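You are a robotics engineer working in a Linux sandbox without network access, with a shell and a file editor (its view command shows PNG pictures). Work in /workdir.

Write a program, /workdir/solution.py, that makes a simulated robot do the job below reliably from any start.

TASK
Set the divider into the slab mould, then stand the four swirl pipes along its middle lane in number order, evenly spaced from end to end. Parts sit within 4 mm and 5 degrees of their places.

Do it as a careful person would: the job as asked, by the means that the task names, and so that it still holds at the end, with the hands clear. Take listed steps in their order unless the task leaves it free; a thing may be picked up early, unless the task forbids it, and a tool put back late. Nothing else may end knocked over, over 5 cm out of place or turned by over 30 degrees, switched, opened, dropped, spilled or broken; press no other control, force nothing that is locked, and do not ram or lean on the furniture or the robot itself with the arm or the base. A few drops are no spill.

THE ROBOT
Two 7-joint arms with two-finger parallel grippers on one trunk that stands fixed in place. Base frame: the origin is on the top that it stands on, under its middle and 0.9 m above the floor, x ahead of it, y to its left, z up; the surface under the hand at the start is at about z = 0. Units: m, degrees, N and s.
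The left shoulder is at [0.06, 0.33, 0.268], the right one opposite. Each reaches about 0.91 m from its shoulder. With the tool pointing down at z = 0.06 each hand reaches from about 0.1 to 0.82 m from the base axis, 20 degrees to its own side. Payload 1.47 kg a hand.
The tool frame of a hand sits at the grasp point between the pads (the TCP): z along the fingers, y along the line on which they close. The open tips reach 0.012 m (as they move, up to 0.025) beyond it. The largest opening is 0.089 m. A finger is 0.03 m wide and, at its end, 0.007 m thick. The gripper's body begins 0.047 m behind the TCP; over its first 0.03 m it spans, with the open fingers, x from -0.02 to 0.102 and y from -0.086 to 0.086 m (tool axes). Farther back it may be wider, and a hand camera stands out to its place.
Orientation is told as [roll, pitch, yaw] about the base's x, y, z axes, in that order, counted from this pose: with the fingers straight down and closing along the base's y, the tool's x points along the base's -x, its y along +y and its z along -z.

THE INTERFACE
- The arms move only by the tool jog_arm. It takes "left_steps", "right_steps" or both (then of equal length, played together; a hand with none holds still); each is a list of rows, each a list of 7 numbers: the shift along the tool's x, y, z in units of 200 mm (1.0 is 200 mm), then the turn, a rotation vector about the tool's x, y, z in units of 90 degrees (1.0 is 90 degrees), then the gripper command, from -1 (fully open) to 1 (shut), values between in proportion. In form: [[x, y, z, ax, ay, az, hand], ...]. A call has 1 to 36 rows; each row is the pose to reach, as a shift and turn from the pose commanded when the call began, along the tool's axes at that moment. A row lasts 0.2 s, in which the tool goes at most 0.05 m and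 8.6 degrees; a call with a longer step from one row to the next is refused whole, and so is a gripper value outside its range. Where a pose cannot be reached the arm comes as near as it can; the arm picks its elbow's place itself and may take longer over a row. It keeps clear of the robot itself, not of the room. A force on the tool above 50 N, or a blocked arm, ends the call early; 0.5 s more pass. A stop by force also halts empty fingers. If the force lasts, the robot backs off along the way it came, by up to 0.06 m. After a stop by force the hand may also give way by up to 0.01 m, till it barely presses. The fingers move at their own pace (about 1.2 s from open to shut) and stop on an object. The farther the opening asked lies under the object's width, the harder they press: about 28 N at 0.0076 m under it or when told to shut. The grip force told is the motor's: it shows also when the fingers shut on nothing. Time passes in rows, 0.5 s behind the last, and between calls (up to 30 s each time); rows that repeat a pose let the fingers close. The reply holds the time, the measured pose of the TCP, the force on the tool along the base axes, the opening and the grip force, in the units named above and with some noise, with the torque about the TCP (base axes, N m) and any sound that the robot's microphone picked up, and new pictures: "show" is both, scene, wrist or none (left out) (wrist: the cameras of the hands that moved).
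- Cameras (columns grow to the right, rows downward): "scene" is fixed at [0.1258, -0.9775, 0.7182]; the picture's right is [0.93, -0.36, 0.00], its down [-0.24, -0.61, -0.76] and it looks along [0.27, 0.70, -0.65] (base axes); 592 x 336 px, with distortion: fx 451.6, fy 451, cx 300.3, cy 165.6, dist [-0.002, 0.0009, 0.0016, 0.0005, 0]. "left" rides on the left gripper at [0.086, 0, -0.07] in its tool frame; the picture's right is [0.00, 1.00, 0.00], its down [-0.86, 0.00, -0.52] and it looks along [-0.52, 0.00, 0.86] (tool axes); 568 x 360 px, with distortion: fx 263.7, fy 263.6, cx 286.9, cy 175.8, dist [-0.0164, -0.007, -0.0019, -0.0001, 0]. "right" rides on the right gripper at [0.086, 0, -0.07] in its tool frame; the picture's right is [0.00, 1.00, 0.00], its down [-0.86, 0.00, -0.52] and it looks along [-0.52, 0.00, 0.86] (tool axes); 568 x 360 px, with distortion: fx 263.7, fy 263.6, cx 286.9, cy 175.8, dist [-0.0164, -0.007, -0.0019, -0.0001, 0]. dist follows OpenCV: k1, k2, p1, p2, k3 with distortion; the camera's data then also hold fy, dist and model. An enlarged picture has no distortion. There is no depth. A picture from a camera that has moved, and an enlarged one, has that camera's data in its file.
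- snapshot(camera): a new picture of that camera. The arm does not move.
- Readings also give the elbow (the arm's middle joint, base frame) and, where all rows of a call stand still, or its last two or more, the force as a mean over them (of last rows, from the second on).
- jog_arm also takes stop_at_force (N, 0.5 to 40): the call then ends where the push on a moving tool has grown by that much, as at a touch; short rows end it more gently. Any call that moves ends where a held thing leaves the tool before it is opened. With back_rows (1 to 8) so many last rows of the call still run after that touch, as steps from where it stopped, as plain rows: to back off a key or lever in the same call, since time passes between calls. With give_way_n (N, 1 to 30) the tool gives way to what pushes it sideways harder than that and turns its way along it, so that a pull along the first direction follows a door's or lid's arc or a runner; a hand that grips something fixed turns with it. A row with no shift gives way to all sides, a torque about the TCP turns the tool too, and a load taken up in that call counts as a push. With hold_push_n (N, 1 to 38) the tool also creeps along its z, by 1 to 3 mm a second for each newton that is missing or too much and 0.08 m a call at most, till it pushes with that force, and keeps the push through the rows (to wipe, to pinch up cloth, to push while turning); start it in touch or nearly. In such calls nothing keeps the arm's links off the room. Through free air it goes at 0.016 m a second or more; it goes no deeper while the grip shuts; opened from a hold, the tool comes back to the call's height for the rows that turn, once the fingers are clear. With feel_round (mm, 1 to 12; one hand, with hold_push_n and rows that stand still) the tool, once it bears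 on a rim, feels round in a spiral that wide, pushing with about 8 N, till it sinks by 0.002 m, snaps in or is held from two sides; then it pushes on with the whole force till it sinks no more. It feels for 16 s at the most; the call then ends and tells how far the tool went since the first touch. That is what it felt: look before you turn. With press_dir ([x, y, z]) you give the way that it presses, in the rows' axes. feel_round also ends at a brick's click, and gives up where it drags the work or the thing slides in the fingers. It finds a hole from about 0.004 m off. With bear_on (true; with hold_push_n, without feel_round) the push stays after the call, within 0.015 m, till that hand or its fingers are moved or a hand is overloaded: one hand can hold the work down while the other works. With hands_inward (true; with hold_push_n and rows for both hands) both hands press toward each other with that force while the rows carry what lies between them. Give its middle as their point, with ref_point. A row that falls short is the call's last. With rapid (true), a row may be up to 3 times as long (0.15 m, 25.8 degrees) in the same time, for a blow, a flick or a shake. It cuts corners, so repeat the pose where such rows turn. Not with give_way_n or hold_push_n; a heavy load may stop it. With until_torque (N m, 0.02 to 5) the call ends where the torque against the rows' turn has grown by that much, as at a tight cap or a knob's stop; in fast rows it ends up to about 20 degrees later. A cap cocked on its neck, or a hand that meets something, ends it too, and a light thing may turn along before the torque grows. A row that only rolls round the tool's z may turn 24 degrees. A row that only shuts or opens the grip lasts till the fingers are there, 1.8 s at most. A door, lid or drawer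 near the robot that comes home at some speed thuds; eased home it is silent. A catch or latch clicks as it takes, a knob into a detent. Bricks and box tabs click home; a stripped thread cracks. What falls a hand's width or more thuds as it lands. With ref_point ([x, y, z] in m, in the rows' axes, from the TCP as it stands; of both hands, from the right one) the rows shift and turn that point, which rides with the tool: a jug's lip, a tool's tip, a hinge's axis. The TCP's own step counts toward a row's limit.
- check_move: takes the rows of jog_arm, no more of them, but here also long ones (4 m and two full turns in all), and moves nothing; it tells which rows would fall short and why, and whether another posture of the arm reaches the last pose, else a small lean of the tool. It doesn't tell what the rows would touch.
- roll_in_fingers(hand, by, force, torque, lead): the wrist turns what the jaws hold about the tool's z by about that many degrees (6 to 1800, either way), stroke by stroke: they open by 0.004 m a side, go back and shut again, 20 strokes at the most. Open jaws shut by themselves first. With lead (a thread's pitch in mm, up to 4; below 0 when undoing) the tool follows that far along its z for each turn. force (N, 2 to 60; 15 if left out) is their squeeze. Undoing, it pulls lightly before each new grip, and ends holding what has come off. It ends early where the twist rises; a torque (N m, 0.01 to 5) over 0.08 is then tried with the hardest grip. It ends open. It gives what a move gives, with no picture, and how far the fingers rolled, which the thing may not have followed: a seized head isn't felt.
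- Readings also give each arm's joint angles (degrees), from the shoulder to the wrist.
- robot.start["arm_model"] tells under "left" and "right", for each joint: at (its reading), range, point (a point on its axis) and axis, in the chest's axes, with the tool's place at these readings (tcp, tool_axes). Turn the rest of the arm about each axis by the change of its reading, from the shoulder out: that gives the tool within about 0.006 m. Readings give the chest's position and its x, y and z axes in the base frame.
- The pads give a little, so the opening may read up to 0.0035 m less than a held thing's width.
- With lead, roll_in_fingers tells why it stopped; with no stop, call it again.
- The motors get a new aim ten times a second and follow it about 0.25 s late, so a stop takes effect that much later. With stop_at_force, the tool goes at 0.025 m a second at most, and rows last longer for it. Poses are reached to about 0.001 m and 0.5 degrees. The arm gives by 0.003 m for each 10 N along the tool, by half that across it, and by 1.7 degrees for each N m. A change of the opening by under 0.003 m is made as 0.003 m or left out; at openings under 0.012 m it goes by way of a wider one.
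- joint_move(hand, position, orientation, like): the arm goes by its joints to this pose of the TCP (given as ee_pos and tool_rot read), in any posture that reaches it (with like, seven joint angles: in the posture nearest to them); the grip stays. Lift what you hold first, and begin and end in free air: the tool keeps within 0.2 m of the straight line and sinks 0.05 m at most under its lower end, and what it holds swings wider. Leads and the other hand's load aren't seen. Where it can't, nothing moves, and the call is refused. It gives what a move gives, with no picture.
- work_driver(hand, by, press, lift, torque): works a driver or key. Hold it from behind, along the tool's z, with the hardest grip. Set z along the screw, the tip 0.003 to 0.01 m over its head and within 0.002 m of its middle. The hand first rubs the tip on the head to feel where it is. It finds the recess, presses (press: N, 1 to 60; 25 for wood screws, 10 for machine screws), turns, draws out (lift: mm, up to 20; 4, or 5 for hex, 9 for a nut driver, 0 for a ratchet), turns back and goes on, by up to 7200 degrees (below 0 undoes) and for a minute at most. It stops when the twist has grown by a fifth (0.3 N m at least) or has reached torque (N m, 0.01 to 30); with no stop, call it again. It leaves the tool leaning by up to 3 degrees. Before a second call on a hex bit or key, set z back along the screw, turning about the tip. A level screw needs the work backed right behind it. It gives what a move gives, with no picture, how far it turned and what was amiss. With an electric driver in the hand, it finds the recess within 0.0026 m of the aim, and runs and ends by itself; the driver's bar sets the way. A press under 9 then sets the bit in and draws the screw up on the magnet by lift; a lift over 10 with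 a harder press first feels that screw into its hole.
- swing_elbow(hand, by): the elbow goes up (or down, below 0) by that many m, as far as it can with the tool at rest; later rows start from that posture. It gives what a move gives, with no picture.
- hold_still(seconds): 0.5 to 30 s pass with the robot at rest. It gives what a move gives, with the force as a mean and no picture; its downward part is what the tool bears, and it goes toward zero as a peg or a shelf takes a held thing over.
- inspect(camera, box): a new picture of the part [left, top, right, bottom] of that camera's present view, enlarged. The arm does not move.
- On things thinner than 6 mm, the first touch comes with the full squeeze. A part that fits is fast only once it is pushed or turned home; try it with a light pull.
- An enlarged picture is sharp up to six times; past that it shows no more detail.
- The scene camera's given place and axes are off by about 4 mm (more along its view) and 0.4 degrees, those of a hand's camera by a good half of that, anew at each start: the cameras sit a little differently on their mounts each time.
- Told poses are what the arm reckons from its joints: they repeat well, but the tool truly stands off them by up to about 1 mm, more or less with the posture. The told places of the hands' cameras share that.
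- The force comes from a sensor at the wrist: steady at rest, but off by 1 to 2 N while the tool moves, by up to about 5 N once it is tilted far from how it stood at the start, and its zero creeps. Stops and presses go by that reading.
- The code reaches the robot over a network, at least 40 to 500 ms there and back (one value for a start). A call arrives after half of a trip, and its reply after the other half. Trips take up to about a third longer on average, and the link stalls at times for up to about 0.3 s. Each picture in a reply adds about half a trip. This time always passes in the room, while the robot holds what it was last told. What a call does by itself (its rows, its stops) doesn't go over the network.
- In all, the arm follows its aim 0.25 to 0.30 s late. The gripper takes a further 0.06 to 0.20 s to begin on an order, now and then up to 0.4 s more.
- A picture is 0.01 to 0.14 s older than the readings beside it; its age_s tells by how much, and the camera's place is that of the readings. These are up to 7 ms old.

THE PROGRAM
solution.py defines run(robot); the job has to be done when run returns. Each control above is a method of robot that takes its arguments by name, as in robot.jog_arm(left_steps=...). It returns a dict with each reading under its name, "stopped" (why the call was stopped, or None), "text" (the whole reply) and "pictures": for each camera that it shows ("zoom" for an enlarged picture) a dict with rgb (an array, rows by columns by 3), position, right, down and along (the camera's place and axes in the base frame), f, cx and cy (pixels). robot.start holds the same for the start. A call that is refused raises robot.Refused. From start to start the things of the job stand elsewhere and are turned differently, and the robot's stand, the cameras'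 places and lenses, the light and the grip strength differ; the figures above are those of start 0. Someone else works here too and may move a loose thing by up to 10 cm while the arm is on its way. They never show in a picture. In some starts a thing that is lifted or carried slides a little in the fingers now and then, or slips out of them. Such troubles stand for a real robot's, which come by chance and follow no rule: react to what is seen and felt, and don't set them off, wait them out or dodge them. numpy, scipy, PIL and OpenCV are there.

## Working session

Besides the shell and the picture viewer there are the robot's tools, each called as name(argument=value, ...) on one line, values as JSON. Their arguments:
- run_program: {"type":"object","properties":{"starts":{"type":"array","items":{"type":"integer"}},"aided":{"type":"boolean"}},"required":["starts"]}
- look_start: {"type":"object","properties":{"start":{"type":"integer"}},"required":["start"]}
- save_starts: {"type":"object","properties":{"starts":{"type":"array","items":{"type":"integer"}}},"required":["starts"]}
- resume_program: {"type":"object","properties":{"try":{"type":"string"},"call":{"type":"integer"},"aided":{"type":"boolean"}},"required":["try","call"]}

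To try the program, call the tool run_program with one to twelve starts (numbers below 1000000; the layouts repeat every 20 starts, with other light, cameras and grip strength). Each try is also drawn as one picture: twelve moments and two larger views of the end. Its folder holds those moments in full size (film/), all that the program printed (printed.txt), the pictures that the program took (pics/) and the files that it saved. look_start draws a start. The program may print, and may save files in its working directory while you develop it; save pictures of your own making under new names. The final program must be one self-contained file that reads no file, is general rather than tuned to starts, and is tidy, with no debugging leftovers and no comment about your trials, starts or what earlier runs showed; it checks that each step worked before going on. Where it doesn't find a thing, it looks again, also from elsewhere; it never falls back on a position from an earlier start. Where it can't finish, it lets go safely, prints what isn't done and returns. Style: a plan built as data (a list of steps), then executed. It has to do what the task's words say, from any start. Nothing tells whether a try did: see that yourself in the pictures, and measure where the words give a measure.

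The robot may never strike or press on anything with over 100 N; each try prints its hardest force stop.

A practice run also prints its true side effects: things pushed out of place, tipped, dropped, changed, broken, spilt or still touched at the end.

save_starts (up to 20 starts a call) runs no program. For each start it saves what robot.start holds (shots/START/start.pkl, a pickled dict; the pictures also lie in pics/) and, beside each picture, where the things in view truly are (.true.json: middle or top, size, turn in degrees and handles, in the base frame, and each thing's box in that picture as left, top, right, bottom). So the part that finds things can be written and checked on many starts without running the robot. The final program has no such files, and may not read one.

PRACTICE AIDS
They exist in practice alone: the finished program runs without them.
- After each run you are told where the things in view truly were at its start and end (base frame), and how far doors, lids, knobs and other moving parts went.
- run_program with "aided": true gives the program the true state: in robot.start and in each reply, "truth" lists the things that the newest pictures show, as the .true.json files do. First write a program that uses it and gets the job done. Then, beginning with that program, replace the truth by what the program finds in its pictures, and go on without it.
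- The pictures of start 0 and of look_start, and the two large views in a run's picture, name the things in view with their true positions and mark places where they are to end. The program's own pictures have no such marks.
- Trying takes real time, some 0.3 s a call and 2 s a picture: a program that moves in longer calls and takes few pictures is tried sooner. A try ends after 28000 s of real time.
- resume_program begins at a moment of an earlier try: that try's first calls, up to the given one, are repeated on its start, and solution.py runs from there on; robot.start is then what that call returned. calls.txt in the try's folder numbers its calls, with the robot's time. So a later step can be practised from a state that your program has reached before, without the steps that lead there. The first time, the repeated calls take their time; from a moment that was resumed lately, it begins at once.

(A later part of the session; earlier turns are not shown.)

```bash
cd /workdir && ls dev && cat build.sh && wc -l dev/p*.py && cat dev/p1_geometry.py
```

```text
aided.py
brief.py
collect.py
drop.py
ev.py
ev2.py
geo.py
load.py
m1.py
mont.py
motion.py
noise.py
p1_geometry.py
p2_vision.py
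p3_arm.py
p4_job.py
polar.py
rec.py
show.py
stats.py
sup.py
t1.py
t10.py
t11.py
t12.py
t2.py
t3.py
t4.py
t5.py
t6.py
t7.py
t8.py
t9.py
#!/bin/bash
# ./build.sh [rec [scenario]]
cd /workdir
python3 - "$@" <<'PY'
import sys,re
parts=[open('dev/'+f).read().strip('\n') for f in ('p1_geometry.py','p2_vision.py','p3_arm.py','p4_job.py')]
s=re.sub(r'\n{4,}','\n\n\n','\n\n\n'.join(parts))+'\n'
for a in sys.argv[1:]: s+=open('dev/'+a+'.py').read()
compile(s,'solution.py','exec'); open('solution.py','w').write(s); print(s.count('\n'),'lines')
PY
  324 dev/p1_geometry.py
  243 dev/p2_vision.py
  127 dev/p3_arm.py
  449 dev/p4_job.py
   21 dev/polar.py
 1164 total
"""Set the divider into the slab mould and stand the four swirl pipes along its middle lane.

The right hand does the work and its camera does the looking. Every part is found by fitting
its edges to the pictures. Lengths are in metres, angles in degrees, poses are 4 x 4 matrices.
"""
import contextlib
import copy
import itertools
from collections import namedtuple

import cv2
import numpy as np
from scipy.ndimage import maximum_filter
from scipy.optimize import linear_sum_assignment
from scipy.spatial.transform import Rotation

# The parts. Each has its origin under its middle, x along its length and z up.
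MOULD_INSIDE = (0.1272, 0.0910)         # half length and half width within the liner
MOULD_LINER = (0.1295, 0.0935)
MOULD_OUTSIDE = (0.140, 0.105)
MOULD_FLOOR, MOULD_WOOD, MOULD_RIM = 0.011, 0.0725, 0.077
SHEET = 0.003                           # thickness of the divider's walls and end plates
LANE = (0.1225, 0.0255)                 # half length and half width of the middle lane
PLATE_HALF_WIDTH, PLATE_HEIGHT, WALL_HEIGHT = 0.089, 0.100, 0.0845
PIPE_RADIUS, PIPE_BORE, PIPE_LENGTH = 0.021, 0.018, 0.110
JUG_RADIUS, JUG_HEIGHT = 0.0645, 0.135  # of the lye jug's rim
DIGIT_BAND = (0.074, 0.099)             # the heights between which a pipe bears its number
DIGIT_STROKES = {                       # millimetres to the right of the digit's axis and below its top
    1: [(-4.5, 4.2), (0.7, 1.4), (0.7, 15.8), (-4.5, 15.8), (5.0, 15.8)],
    2: [(-4.2, 4.2), (-2.5, 1.7), (0, 1.2), (3, 2), (4.2, 4.7), (3, 7.5), (-2.5, 12), (-4.5, 15.8), (5, 15.8)],
    3: [(-4.2, 4), (-2.5, 1.7), (0, 1.2), (3, 2), (4.2, 4.5), (2.8, 7.3), (-1, 8.2), (3, 9.2), (4.6, 12),
        (3.3, 15), (0, 15.9), (-3, 15.2), (-4.6, 12.7)],
    4: [(3, 16), (3, 1.2), (1.8, 1.2), (-5.3, 12.2), (5.5, 12.2)],
}

# The hand.
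SHOULDER = np.array([0.06, -0.33, 0.268])
ARM_LENGTH, WRIST_BEHIND, WRIST_ASIDE = 0.635, 0.247, 0.076
FULL_OPENING = 0.089
CAMERA_AT = np.array([0.086, 0.0, -0.07])
CAMERA_LOOKS = np.array([-0.515, 0.0, 0.857])
FINGERS_DOWN = np.diag([-1.0, 1.0, -1.0, 1.0])

X, Y, Z = np.eye(3)


# ---------------------------------------------------------------- geometry

def shift(x=0.0, y=0.0, z=0.0):
    pose = np.eye(4)
    pose[:3, 3] = x, y, z
    return pose


def turn(axis, degrees):
    pose = np.eye(4)
    pose[:3, :3] = cv2.Rodrigues(np.radians(degrees) * np.asarray(axis, float))[0]
    return pose


def nudge(change):
    """The pose given by a shift and a rotation vector in radians."""
    pose = shift(*change[:3])
    pose[:3, :3] = cv2.Rodrigues(np.asarray(change[3:], float))[0]
    return pose


def inverse(pose):
    return np.linalg.inv(pose)


def carried(pose, points):
    return points @ pose[:3, :3].T + pose[:3, 3]


def unit(vectors):
    return vectors / np.maximum(np.linalg.norm(vectors, axis=-1, keepdims=True), 1e-12)


def wrapped(degrees, about=0.0):
    return (degrees - about + 180.0) % 360.0 - 180.0 + about


def heading(pose):
    """How far a roughly upright pose is turned about the vertical."""
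    return np.degrees(np.arctan2(pose[1, 0] - pose[0, 1], pose[0, 0] + pose[1, 1]))


def lean(pose):
    return np.degrees(np.arccos(np.clip(pose[2, 2], -1.0, 1.0)))


def raised(pose, height):
    """The same pose at another height."""
    return shift(z=height - pose[2, 3]) @ pose


def apart(first, second):
    """The distance and the angle between two poses."""
    change = inverse(first) @ second
    return np.linalg.norm(change[:3, 3]), np.degrees(Rotation.from_matrix(change[:3, :3]).magnitude())


def blend(first, second, share):
    change = inverse(first) @ second
    return first @ nudge(share * np.r_[change[:3, 3], Rotation.from_matrix(change[:3, :3]).as_rotvec()])


def near(first, second, distance, angle):
    return bool(np.all(np.array(apart(first, second)) < (distance, angle)))


def tool_pose(position, yaw, pitch=0.0):
    """Fingers down at a heading; a positive pitch brings the camera's view toward the vertical."""
    return shift(*position) @ turn(Z, yaw) @ turn(Y, pitch) @ FINGERS_DOWN


def boxes_hide(boxes, eye, points):
    """Which points lie behind one of the boxes (low corner, high corner), seen from the eye."""
    rays = np.where(np.abs(points - eye) < 1e-9, 1e-9, points - eye)
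    hidden = np.zeros(len(points), bool)
    for low, high in boxes:
        near, far = (low + 0.0003 - eye) / rays, (high - 0.0003 - eye) / rays
        enters, leaves = np.minimum(near, far).max(1), np.maximum(near, far).min(1)
        hidden |= (enters < leaves) & (enters < 1.0) & (leaves > 0.0)
    return hidden


def mirrored(low, high, axis):
    """A box and its mirror image along an axis."""
    low, high, flip = np.array(low), np.array(high), 1.0 - 2.0 * axis
    return [(low, high), (np.minimum(low * flip, high * flip), np.maximum(low * flip, high * flip))]


def fingertip(opening):
    """How far the fingertips reach beyond the grasp point."""
    return 0.025 - 0.013 * (opening / FULL_OPENING) ** 2


def finger_boxes(opening):
    half, tip = opening / 2, fingertip(opening)
    return (mirrored([-0.016, half, tip - 0.025], [0.016, half + 0.009, tip], Y)
            + mirrored([-0.017, half, tip - 0.045], [0.017, half + 0.018, tip - 0.025], Y)
            + mirrored([-0.020, half, -0.080], [0.020, half + 0.042, tip - 0.045], Y))


def clearance(tool, opening, points):
    """The least gap between the points and the hand, on its way straight down to this pose."""
    boxes = finger_boxes(opening) + [([-0.022, -0.086, -0.077], [0.102, 0.086, -0.047]),
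                                     ([-0.048, -0.086, -0.250], [0.110, 0.086, -0.077])]
    seen = carried(inverse(tool), np.vstack([points - z * Z for z in (0.0, 0.02, 0.04, 0.07)]))
    return min(np.linalg.norm(seen - np.clip(seen, low, high), axis=1).min() for low, high in boxes)


# ---------------------------------------------------------------- the parts

BRIGHTNESS, BLUE, WOOD, GRAIN = range(4)
CHANNELS = np.array([[1 / 3, 1 / 3, 1 / 3], [0.0, 0.0, 1.0], [1.0, 0.0, -1.0]], np.float32)

# Points on edges, the edges' directions, the side on which the channel is higher (zero: either).
Edges = namedtuple("Edges", "points tangents higher channel")


def joined(pieces):
    return Edges(*map(np.concatenate, zip(*pieces)))


def line(start, end, higher=0 * X, channel=BRIGHTNESS):
    start, end = np.array(start), np.array(end)
    count = int(np.linalg.norm(end - start) / 0.004)
    points = start + np.outer((np.arange(count) + 0.5) / count, end - start)
    return Edges(points, np.tile(unit(end - start), (count, 1)), np.tile(higher, (count, 1)),
                 np.full(count, channel))


def rectangle(half, z, outward, channel):
    """The sides of a level rectangle, short of its corners."""
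    a, b = half
    return joined([side for s in (-1, 1) for side in (
        line([0.008 - a, s * b, z], [a - 0.008, s * b, z], outward * s * Y, channel),
        line([s * a, 0.008 - b, z], [s * a, b - 0.008, z], outward * s * X, channel))])


def circle(radius, z, outward=0.0, angles=np.arange(0.0, 360.0, 7.5)):
    spokes = np.outer(np.cos(np.radians(angles)), X) + np.outer(np.sin(np.radians(angles)), Y)
    return Edges(radius * spokes + z * Z, np.cross(Z, spokes), outward * spokes,
                 np.full(len(angles), BRIGHTNESS))


def tube(radius, height):
    """Points on the wall of an upright tube."""
    angles = np.arange(0.0, 360.0, np.degrees(0.006 / radius))
    return np.vstack([circle(radius, z, angles=angles).points for z in np.linspace(0.0, height, 14)])


class Part:
    """A thing at a pose; the subclasses give its shape in its own frame."""
    boxes = []
    yaws = np.arange(45.0, 225.0, 4.0)  # the headings at which it is searched for
    support = 0.0                       # the share of its edges that the last fit found

    def __init__(self, pose):
        self.pose = pose

    def at(self, pose):
        other = copy.copy(self)
        other.pose = pose
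        return other

    @property
    def middle(self):
        return carried(self.pose, self.height / 2 * Z)

    def edges(self, eye):
        return self.outline

    def flat_on(self, floor):
        """The nearest pose in which the part rests flat on a floor."""
        return shift(*self.middle[:2], floor) @ turn(Z, heading(self.pose))

    def hides(self, eye, points):
        back = inverse(self.pose)
        return boxes_hide(self.boxes, carried(back, eye), carried(back, points))

    def cloud(self):
        """Points that fill the part, for keeping clear of it."""
        grids = [np.meshgrid(*(np.linspace(a, b, int((b - a) / 0.008) + 2) for a, b in zip(*box)))
                 for box in self.boxes]
        return carried(self.pose, np.vstack([np.reshape(grid, (3, -1)).T for grid in grids]))


class Mould(Part):
    name, height, sure = "mould", MOULD_RIM, 0.45
    boxes = (mirrored([MOULD_INSIDE[0], -MOULD_OUTSIDE[1], 0], [*MOULD_OUTSIDE, MOULD_WOOD], X)
             + mirrored([-MOULD_OUTSIDE[0], MOULD_INSIDE[1], 0], [*MOULD_OUTSIDE, MOULD_WOOD], Y))
    outline = joined([rectangle(MOULD_INSIDE, MOULD_RIM, 1, BRIGHTNESS),
                      rectangle(MOULD_LINER, MOULD_RIM, -1, BLUE),
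                      rectangle(MOULD_OUTSIDE, MOULD_WOOD, -1, WOOD)])


class Divider(Part):
    name, height, sure = "divider", PLATE_HEIGHT, 0.55
    width, opening = 2 * (LANE[1] + SHEET), FULL_OPENING
    boxes = (mirrored([LANE[0], -PLATE_HALF_WIDTH, 0], [LANE[0] + SHEET, PLATE_HALF_WIDTH, PLATE_HEIGHT], X)
             + mirrored([-LANE[0], LANE[1], 0], [LANE[0], LANE[1] + SHEET, WALL_HEIGHT], Y))
    outline = joined([edge for s in (-1, 1) for out, side in ((0.0, s), (SHEET, -s)) for edge in (
        line([s * (LANE[0] + out), -0.085, PLATE_HEIGHT], [s * (LANE[0] + out), 0.085, PLATE_HEIGHT], side * X),
        line([-0.116, s * (LANE[1] + out), WALL_HEIGHT], [0.116, s * (LANE[1] + out), WALL_HEIGHT], side * Y))])
    feet = joined([line([-0.116, s * LANE[1], 0], [0.116, s * LANE[1], 0]) for s in (-1, 1)])

    def edges(self, eye):
        """The top edges, and from close by also the middle lane's lower edges."""
        return joined([self.outline, self.feet]) if eye[2] < 0.18 else self.outline


class Pipe(Part):
    name, height, sure = "pipe", PIPE_LENGTH, 0.7
    width, opening = 2 * PIPE_RADIUS, 0.052
    outline = joined([circle(PIPE_RADIUS, PIPE_LENGTH), circle(PIPE_BORE, PIPE_LENGTH)])
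    lying_outline = rectangle((PIPE_LENGTH / 2, PIPE_RADIUS), PIPE_RADIUS, 0, BRIGHTNESS)
    number = None

    @property
    def lying(self):
        return 45 < lean(self.pose) < 135

    def flat_on(self, floor):
        axis = self.pose[:3, 2]
        level = unit(axis * ([1, 1, 0] if self.lying else Z))
        righting = nudge(np.r_[0 * X, np.cross(axis, level)]) @ shift(*-self.middle) @ self.pose
        return shift(*self.middle[:2], floor + (PIPE_RADIUS if self.lying else PIPE_LENGTH / 2)) @ righting

    def edges(self, eye):
        """The two flanks, and at each end the whole rim or the arc that faces the eye."""
        facing = np.degrees(np.arctan2(eye[1], eye[0]))
        spread = np.degrees(np.arccos(PIPE_RADIUS / max(np.hypot(*eye[:2]), PIPE_RADIUS)))
        pieces = []
        if spread > 30:
            for foot in circle(PIPE_RADIUS, 0.0, angles=[facing - spread, facing + spread]).points:
                pieces.append(line(foot + 0.004 * Z, foot + (PIPE_LENGTH - 0.004) * Z))
        for z, in_view in ((0.0, eye[2] < 0.0), (PIPE_LENGTH, eye[2] > PIPE_LENGTH)):
            if in_view:
                pieces += [circle(PIPE_RADIUS, z), circle(PIPE_BORE, z, outward=1.0)]
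            elif spread > 30:
                pieces.append(circle(PIPE_RADIUS, z, angles=facing + np.arange(7.5 - spread, spread, 7.5)))
        return joined(pieces)

    def hides(self, eye, points):
        back = inverse(self.pose)
        eye, rays = carried(back, eye), (points - eye) @ back[:3, :3].T + 1e-9
        ends = np.sort((np.array([0.0005, PIPE_LENGTH - 0.0005]) - eye[2]) / rays[:, 2:], axis=1)
        first, last = np.maximum(ends[:, 0], 0.0), np.minimum(ends[:, 1], 1.0)
        nearest = np.clip(-(rays[:, :2] @ eye[:2]) / (rays[:, :2] ** 2).sum(1), first, last)
        miss = np.linalg.norm(eye[:2] + nearest[:, None] * rays[:, :2], axis=1)
        return (first < last) & (miss < PIPE_RADIUS - 0.0005)

    def cloud(self):
        return carried(self.pose, tube(PIPE_RADIUS, PIPE_LENGTH))


class Jug(Part):
    """The clear jug that stands among the pipes; it is only kept clear of."""
    name, height, sure, yaws = "jug", JUG_HEIGHT, 0.3, [0.0]
    outline = circle(JUG_RADIUS, JUG_HEIGHT, angles=np.arange(0.0, 360.0, 4.0))

    def cloud(self):
        return carried(self.pose, tube(JUG_RADIUS + 0.008, JUG_HEIGHT + 0.004))




def upended(pose):
    """The pose of a pipe that fills the same room with its ends swapped."""
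    return pose @ shift(z=PIPE_LENGTH) @ turn(X, 180)


def lying_at(spot, yaw):
    """The pose of a pipe that lies on the bench with its top end toward a heading."""
    return shift(*spot[:2], PIPE_RADIUS) @ turn(Z, yaw) @ turn(Y, 90) @ shift(z=-PIPE_LENGTH / 2)


def pointing(pose):
    """The heading of a lying pipe's top end."""
    return np.degrees(np.arctan2(pose[1, 2], pose[0, 2]))
```

```bash
cd /workdir && cat dev/p2_vision.py dev/p3_arm.py
```

```text
# ---------------------------------------------------------------- seeing

class View:
    """A picture of the hand camera. `mount` is the correction of the camera's told place."""

    def __init__(self, picture, tool, opening, mount):
        self.tool, self.opening, self.mount = tool, opening, mount
        self.told = shift(*picture["position"])
        self.told[:3, :3] = Rotation.from_matrix(
            np.column_stack([picture["right"], picture["down"], picture["along"]])).as_matrix()
        self.f = picture["f"]
        self.centre = np.array([picture["cx"], picture["cy"]]) - 0.5
        self.size = np.array(picture["rgb"].shape[1::-1])
        light = np.log(cv2.GaussianBlur(picture["rgb"].astype(np.float32), (0, 0), 0.9) + 12.0)
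        channels = light @ CHANNELS.T
        slope = np.gradient(channels[..., BRIGHTNESS], axis=1)
        grain = cv2.medianBlur(cv2.convertScaleAbs(slope - cv2.blur(slope, (7, 7)), alpha=4000), 31) / 4000
        self.channels = np.dstack([channels, grain]).astype(np.float32)

    @property
    def eye(self):
        return carried(self.told, self.mount[:3])

    def project(self, points, change=0.0):
        """The points' pixels and the pixels per metre there."""
        seen = carried(inverse(self.told @ nudge(self.mount + change)), points)
        scale = self.f / np.maximum(seen[..., 2], 0.005)
        return seen[..., :2] * scale[..., None] + self.centre, scale

    def sample(self, pixels):
        pixels = np.clip(pixels, -10, 2000).astype(np.float32)
        return cv2.remap(self.channels, pixels, None, cv2.INTER_LINEAR, borderMode=cv2.BORDER_REPLICATE)

    def shows(self, points, things=()):
        """Which points are in the picture and behind neither the fingers nor one of the things."""
        pixels = self.project(points)[0]
        shown = ((pixels > 3) & (pixels < self.size - 4)).all(1)
        back = inverse(self.tool)
        fingers = [(low - 0.001, high + 0.002) for low, high in finger_boxes(self.opening)]
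        shown[shown] = ~boxes_hide(fingers, carried(back, self.eye), carried(back, points[shown]))
        for thing in things:
            shown[shown] = ~thing.hides(self.eye, points[shown])
        return shown


# Where the edges were found in a view, and how clearly each stands out from the grain (0 to 1).
Match = namedtuple("Match", "view points tangents normals pixels clarity")


def match_edges(part, view, reach, others):
    """Looks across each visible edge of the part, up to `reach` away, for that edge in the picture."""
    edges = part.edges(carried(inverse(part.pose), view.eye))
    shown = view.shows(carried(part.pose, edges.points), [part, *others])
    if shown.sum() < 3:
        return None
    points, tangents, higher, channel = (field[shown] for field in edges)
    pixels, scale = view.project(carried(part.pose, points))
    along = unit(view.project(carried(part.pose, points + 1e-4 * tangents))[0] - pixels)
    normals = along[:, ::-1] * [-1, 1]
    sense = np.sign(((view.project(carried(part.pose, points + 1e-4 * higher))[0] - pixels) * normals).sum(1))

    steps = np.linspace(-1.0, 1.0, 41)
    span = np.maximum(reach * scale, 2.5)
    probes = pixels[:, None] + (span[:, None] * steps)[..., None] * normals[:, None]
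    slope = sum(side * view.sample(probes + side * normals[:, None] + aside * along[:, None])
                for side in (-1, 1) for aside in (-2, 0, 2)) / 6
    rows = np.arange(len(points))
    slope = slope[rows, :, channel]
    slope = np.where(sense[:, None] == 0, np.abs(slope), slope * sense[:, None])
    before, here, after = slope[:, :-2], slope[:, 1:-1], slope[:, 2:]
    faint = 0.004 + 3.0 * view.sample(pixels[:, None])[..., GRAIN]
    clarity = ((here >= before) & (here > after) & (here > 0)) * here ** 4 / (here ** 4 + faint ** 4)
    best = (clarity * np.sqrt(np.abs(here)) * np.exp(-steps[1:-1] ** 2)).argmax(1)
    before, here, after = before[rows, best], here[rows, best], after[rows, best]
    between = np.clip((after - before) / np.maximum(2 * (2 * here - before - after), 1e-9), -0.5, 0.5)
    offsets = span * (steps[best + 1] + between * (steps[1] - steps[0]))
    return Match(view, points, tangents, normals, pixels + offsets[:, None] * normals, clarity[rows, best])


def misses(match, pose, change=0.0):
    """How far, in metres, the edges at this pose lie from the matched ones, and the size of a pixel."""
    pixels, scale = match.view.project(carried(pose, match.points), change)
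    return ((pixels - match.pixels) * match.normals).sum(1) / scale, 1 / scale


def freedom(shifts, turns):
    return np.r_[shifts, np.radians(turns)]


ON_A_SURFACE = freedom([0.003, 0.003, 1e-5], [1e-3, 1e-3, 3.0])
PROPPED_UP = freedom([0.004, 0.004, 0.004], [3.0, 3.0, 3.0])
IN_THE_FINGERS = freedom([0.0003, 0.001, 0.008], [0.5, 2.0, 0.5])
UNMOVED = freedom([0.0002, 0.0002, 1e-5], [1e-3, 1e-3, 0.2])
MOUNT_PLAY = freedom([0.0015, 0.0015, 0.003], [0.2, 0.2, 0.2])
CLEAR_FIT = 0.8                         # the support of a fit that leaves no doubt


def fit(part, views, others=(), play=ON_A_SURFACE, frame=None, reach=0.008):
    """A copy of the part, moved until its edges lie on those in the views.

    `play` says how far it may plausibly shift and turn about the axes of `frame` (else level ones).
    Its support is the share of edges found, in the direction where that share is smallest.
    """
    part = part.at(part.pose)
    part.support = 0.0
    frame = shift(*part.middle) if frame is None else frame
    within, change = inverse(frame) @ part.pose, np.zeros(6)
    for span in np.geomspace(reach, 0.0012, 5):
        matches = [m for m in (match_edges(part, view, span, others) for view in views) if m]
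        if not matches:
            return part
        change = solve(lambda c: [misses(m, frame @ nudge(c) @ within) for m in matches],
                       matches, change, play, span)
        part.pose = frame @ nudge(change) @ within
    miss, pixel = np.hstack([misses(m, part.pose) for m in matches])
    agree = np.hstack([m.clarity for m in matches]) * (np.abs(miss) < np.maximum(0.0007, 1.5 * pixel))
    directions = np.vstack([m.tangents for m in matches]) ** 2
    overall = agree.sum() / max(len(agree), 30)
    part.support = min(overall, *((agree @ directions + 6 * overall) / (directions.sum(0) + 6)))
    return part


def support_of(part):
    return part.support


def measure(part, views, others, floor):
    """The best of ever freer fits: flat on the floor close by, farther off, and propped up on something."""
    flat = part.at(part.flat_on(floor))
    best = fit(flat, views, others, reach=0.003)
    if best.support < CLEAR_FIT:
        best = max(best, fit(fit(flat, views, others), views, others, reach=0.003), key=support_of)
    if best.support < CLEAR_FIT - 0.1:
        for start in (part, best):
            propped = fit(fit(start, views, others, PROPPED_UP), views, others, PROPPED_UP, reach=0.004)
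            if propped.support > CLEAR_FIT:
                return propped
    return best


def solve(errors, matches, values, play, span):
    """Robust Gauss-Newton steps; a picture counts as no more than a dozen independent readings."""
    trust = np.hstack([m.clarity * min(1.0, 12 / len(m.clarity)) for m in matches]) / 0.0003 ** 2
    for _ in range(3):
        miss, pixel = np.hstack(errors(values))
        slopes = np.column_stack([(np.hstack(errors(values + step))[0] - miss) / 1e-5
                                  for step in 1e-5 * np.eye(len(values))])
        weights = trust / (1 + (miss / np.maximum(span / 2, 1.2 * pixel)) ** 2) ** 2
        values = values - np.linalg.solve((slopes.T * weights) @ slopes + np.diag(play ** -2.0),
                                          slopes.T @ (weights * miss) + values / play ** 2)
    return values


def calibrate(sightings, mount, things):
    """Corrects the camera's mount so that all views of each part agree: (part, views) pairs."""
    play = np.hstack([MOUNT_PLAY] + [freedom([0.02, 0.02, 0.0003], [0.05, 0.05, 10])] * len(sightings))
    values = np.r_[mount, np.zeros(6 * len(sightings))]
    frames = [part.pose for part, _ in sightings]
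    for span in (0.006, 0.004, 0.003, 0.002, 0.0012):
        pairs = [(k, match_edges(part, view, span, [t for t in things if t is not part]))
                 for k, (part, views) in enumerate(sightings) for view in views]
        pairs = [(k, m) for k, m in pairs if m]
        values = solve(lambda v: [misses(m, frames[k] @ nudge(v[6 * k + 6:6 * k + 12]), v[:6] - mount)
                                  for k, m in pairs], [m for _, m in pairs], values, play, span)
        mount[:] = values[:6]
        for k, (part, _) in enumerate(sightings):
            part.pose = frames[k] @ nudge(values[6 * k + 6:6 * k + 12] * [1, 1, 0, 0, 0, 1])


def edge_map(views, xs, ys, z, things=()):
    """The edges that the views agree on at one height, as complex numbers of doubled direction."""
    grid = np.stack([*np.meshgrid(xs, ys), np.full((len(ys), len(xs)), z)], -1)
    total, count = 0j, 0.0
    for view in views:
        shown = view.shows(grid.reshape(-1, 3), things).reshape(grid.shape[:2])
        down, across = np.gradient(view.sample(view.project(grid)[0])[..., BRIGHTNESS])
        slope = across + 1j * down
        total = total + shown * slope ** 2 / (np.abs(slope) ** 2 + 0.04 ** 2)
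        count = count + shown
    both = (total / np.maximum(count, min(len(views), 2))).astype(np.complex64)
    both = both.view(np.float32).reshape(*both.shape, 2)
    return cv2.GaussianBlur(both, (0, 0), 0.8) - cv2.GaussianBlur(both, (0, 0), 5.0)


def likely_poses(outline, floor, yaws, views, area, count, things=()):
    """Slides a level outline over the area (left, right, low, high) and lists where it fits best."""
    cell = 0.002
    xs, ys = np.arange(area[0], area[1], cell), np.arange(area[2], area[3], cell)
    heights = np.round(outline.points[:, 2], 4)
    maps = {z: edge_map(views, xs, ys, floor + z, things) for z in set(heights)}
    half = int(np.hypot(*outline.points[:, :2].T).max() / cell) + 2
    scores = np.zeros((len(yaws), len(ys), len(xs)), np.float32)
    for score, yaw in zip(scores, yaws):
        cells = np.round(carried(turn(Z, yaw), outline.points) / cell).astype(int) + half
        doubled = -(carried(turn(Z, yaw), outline.tangents) @ [1, 1j, 0]) ** 2
        for z, (k, component) in itertools.product(maps, enumerate((doubled.real, doubled.imag))):
            kernel = np.zeros((2 * half + 1,) * 2, np.float32)
            np.add.at(kernel, (cells[heights == z, 1], cells[heights == z, 0]), component[heights == z])
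            score += cv2.filter2D(np.ascontiguousarray(maps[z][..., k]), -1, kernel,
                                  borderType=cv2.BORDER_CONSTANT)
    best = scores.max(0)
    rows, columns = np.nonzero((best == maximum_filter(best, 11)) & (best > 0))
    return [shift(xs[columns[k]], ys[rows[k]], floor) @ turn(Z, yaws[scores[:, rows[k], columns[k]].argmax()])
            for k in np.argsort(-best[rows, columns])[:count]]




def digit_picture(strokes):
    """A digit in ink, at two cells to the millimetre."""
    paper = np.zeros((210, 160), np.float32)
    cv2.polylines(paper, [np.round(10 * np.add(strokes, (8, 2))).astype(np.int32)], False, 1.0, 30)
    return cv2.GaussianBlur(cv2.resize(paper, None, fx=0.2, fy=0.2, interpolation=cv2.INTER_AREA), (0, 0), 1.0)


def read_number(pipe, view, things):
    """Unrolls the pipe's wall and compares it with the digits, either way up.

    A number that is plainly read is noted, and the pose is turned so that it is on the +y side.
    """
    angles = np.arange(0.0, 410.0, np.degrees(0.0005 / PIPE_RADIUS))
    wall = np.array([circle(PIPE_RADIUS, z, angles=angles).points for z in np.arange(*DIGIT_BAND, 0.0005)[::-1]])
    readings = []
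    for pose in (pipe.pose, upended(pipe.pose)):
        points = carried(pose, wall)
        shown = view.shows(points.reshape(-1, 3), things).reshape(wall.shape[:2])
        shown &= faces(wall, carried(inverse(pose), view.eye), 70)
        ink = -view.sample(view.project(points)[0])[..., BRIGHTNESS]
        for number, strokes in DIGIT_STROKES.items():
            digit = digit_picture(strokes)
            seen = cv2.matchTemplate(shown.astype(np.float32), np.ones_like(digit), cv2.TM_CCORR) / digit.size
            dark = cv2.matchTemplate(ink, digit, cv2.TM_CCOEFF) / (digit.var() * digit.size)
            likeness = cv2.matchTemplate(ink, digit, cv2.TM_CCOEFF_NORMED) * (seen > 0.97) * (dark > 0.25)
            angle = angles[likeness.max(0).argmax() + digit.shape[1] // 2]
            readings.append((likeness.max(), number, pose @ turn(Z, angle - 90)))
    (second, _, _), (best, number, pose) = sorted(readings, key=lambda reading: reading[0])[-2:]
    if best > 0.8 and best > second + 0.1:
        pipe.number, pipe.pose = number, pose


def faces(wall, eye, within):
    """Which points of a pipe's wall are turned toward the eye, in the pipe's frame."""
    return (unit(wall[..., :2]) * unit(eye[:2] - wall[..., :2])).sum(-1) > np.cos(np.radians(within))
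# ---------------------------------------------------------------- the hand

class Setback(Exception):
    """A step did not work out as it should; it may be tried again."""


class Dropped(Setback):
    """The thing that was carried has left the fingers."""


class Hand:
    """Moves one hand to poses in the base frame, and takes pictures with its camera."""

    def __init__(self, robot, side, mid_yaw):
        self.robot, self.side = robot, side
        self.mid_yaw = mid_yaw          # the heading in the middle of the wrist's range
        self.command = -1.0
        self.holding = False
        self.mount = np.zeros(6)
        self.lens = robot.start["pictures"][side]
        self.note(robot.start)
        self.aim = self.pose            # the pose last commanded; the arm scatters a little about it

    def note(self, reply):
        self.pose = shift(*reply[self.side + "_ee_pos"])
        self.pose[:3, :3] = Rotation.from_euler("xyz", reply[self.side + "_tool_rot"], degrees=True).as_matrix()
        self.pose = self.pose @ FINGERS_DOWN
        self.opening = reply[self.side + "_grip_width"]

    @property
    def position(self):
        return self.pose[:3, 3]

    def path(self, start, goal, step):
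        """Poses along the straight way, eased at both ends; the wrist turns within its range."""
        yaws = [wrapped(heading(pose @ FINGERS_DOWN), self.mid_yaw) for pose in (start, goal)]
        tilts = [(turn(Z, -yaw) @ pose)[:3, :3] for yaw, pose in zip(yaws, (start, goal))]
        tilting = Rotation.from_matrix(tilts[0].T @ tilts[1]).as_rotvec(degrees=True)
        way = goal[:3, 3] - start[:3, 3]
        rows = max(np.linalg.norm(way) / step, (abs(yaws[1] - yaws[0]) + np.linalg.norm(tilting)) / 8.0)
        speeds = np.r_[0.5, np.ones(int(rows)), 0.5] if rows > 1 else np.ones(1)
        poses = []
        for share in np.cumsum(speeds) / speeds.sum():
            pose = shift(*(start[:3, 3] + share * way)) @ turn(Z, yaws[0] + share * (yaws[1] - yaws[0]))
            pose[:3, :3] = pose[:3, :3] @ tilts[0] @ turn(tilting, share)[:3, :3]
            poses.append(pose)
        return poses

    def row(self, pose):
        change = inverse(self.aim) @ pose
        twist = Rotation.from_matrix(change[:3, :3]).as_rotvec(degrees=True)
        return [*map(float, change[:3, 3] / 0.2), *map(float, twist / 90), self.command]

    def play(self, poses, **options):
        """Runs through up to 36 poses and returns why the arm stopped early, if it did."""
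        reply = self.robot.jog_arm(**{self.side + "_steps": [self.row(pose) for pose in poses]}, **options)
        self.note(reply)
        arrived = not reply["stopped"] and near(poses[-1], self.pose, 0.0025, 1.5)
        self.aim = blend(poses[-1], self.pose, 0.2) if arrived else self.pose
        if self.holding and (self.opening < 0.03 or "left the tool" in (reply["stopped"] or "")):
            self.holding = False
            raise Dropped("it slipped out of the fingers")
        return reply["stopped"]

    def move(self, goal, step=0.035):
        """Goes to a pose through free air."""
        poses = self.path(self.aim, goal, step)
        if len(poses) > 36:
            self.move(poses[len(poses) // 2], step)
            poses = self.path(self.aim, goal, step)[:36]
        stopped = self.play(poses)
        if stopped:
            raise Setback(stopped)

    def rise(self, height, step=0.03):
        if self.position[2] < height - 0.002:
            self.move(raised(self.aim, height), step)

    def feel(self, goal, force):
        """Goes slowly toward a pose; True if it touched something on the way."""
        return self.play(self.path(self.aim, goal, 0.02), stop_at_force=force) is not None

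    def set_opening(self, opening):
        self.holding = False
        command = float(np.clip(1 - 2 * opening / FULL_OPENING, -1, 1))
        if command != self.command:
            self.command = command
            self.play([self.aim] * 2)

    def grip(self, width):
        """Shuts the fingers on a thing of this width."""
        self.command = 1.0
        self.play([self.aim] * 2)
        if abs(self.opening - width) > 0.005:
            raise Setback("the fingers did not close on it")
        self.holding = True

    def look(self, around=None):
        """A picture of the whole view, or one enlarged to the given points."""
        size = np.array(self.lens["rgb"].shape[1::-1])
        middle, half = size / 2, size / 2
        if around is not None:
            seen = carried(inverse(self.pose), around) - CAMERA_AT
            depth = np.maximum(seen @ CAMERA_LOOKS, 0.005)
            pixels = (np.column_stack([seen @ Y, seen @ np.cross(CAMERA_LOOKS, Y)]) / depth[:, None]
                      * self.lens["f"] + [self.lens["cx"], self.lens["cy"]])
            low, high = np.clip(pixels.min(0) - 8, 0, size), np.clip(pixels.max(0) + 8, 0, size)
            half = size / 2 * max(((high - low) / size).max(), 0.2)
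            middle = np.clip((low + high) / 2, half, size - half)
        box = [int(round(edge)) for edge in np.r_[middle - half, middle + half]]
        picture = self.robot.inspect(camera=self.side, box=box)["pictures"]["zoom"]
        return View(picture, self.pose, self.opening, self.mount)


def viewpoint(eye, yaw, pitch=0.0):
    """The tool pose that has the camera at `eye`."""
    return tool_pose(eye, yaw, pitch) @ shift(*-CAMERA_AT)




def comfortable(tool):
    """Whether the right arm takes this pose without stretching, cramping or over-twisting."""
    shoulder = carried(inverse(tool), SHOULDER)
    stretch = np.hypot(shoulder[2] + WRIST_BEHIND, np.hypot(*shoulder[:2]) - WRIST_ASIDE)
    room = min(np.hypot(*(point - SHOULDER)[:2]) for point in carried(tool, np.array([0 * X, CAMERA_AT])))
    return stretch < ARM_LENGTH and room > 0.17 and 40 <= heading(tool @ FINGERS_DOWN) % 360 <= 280
```

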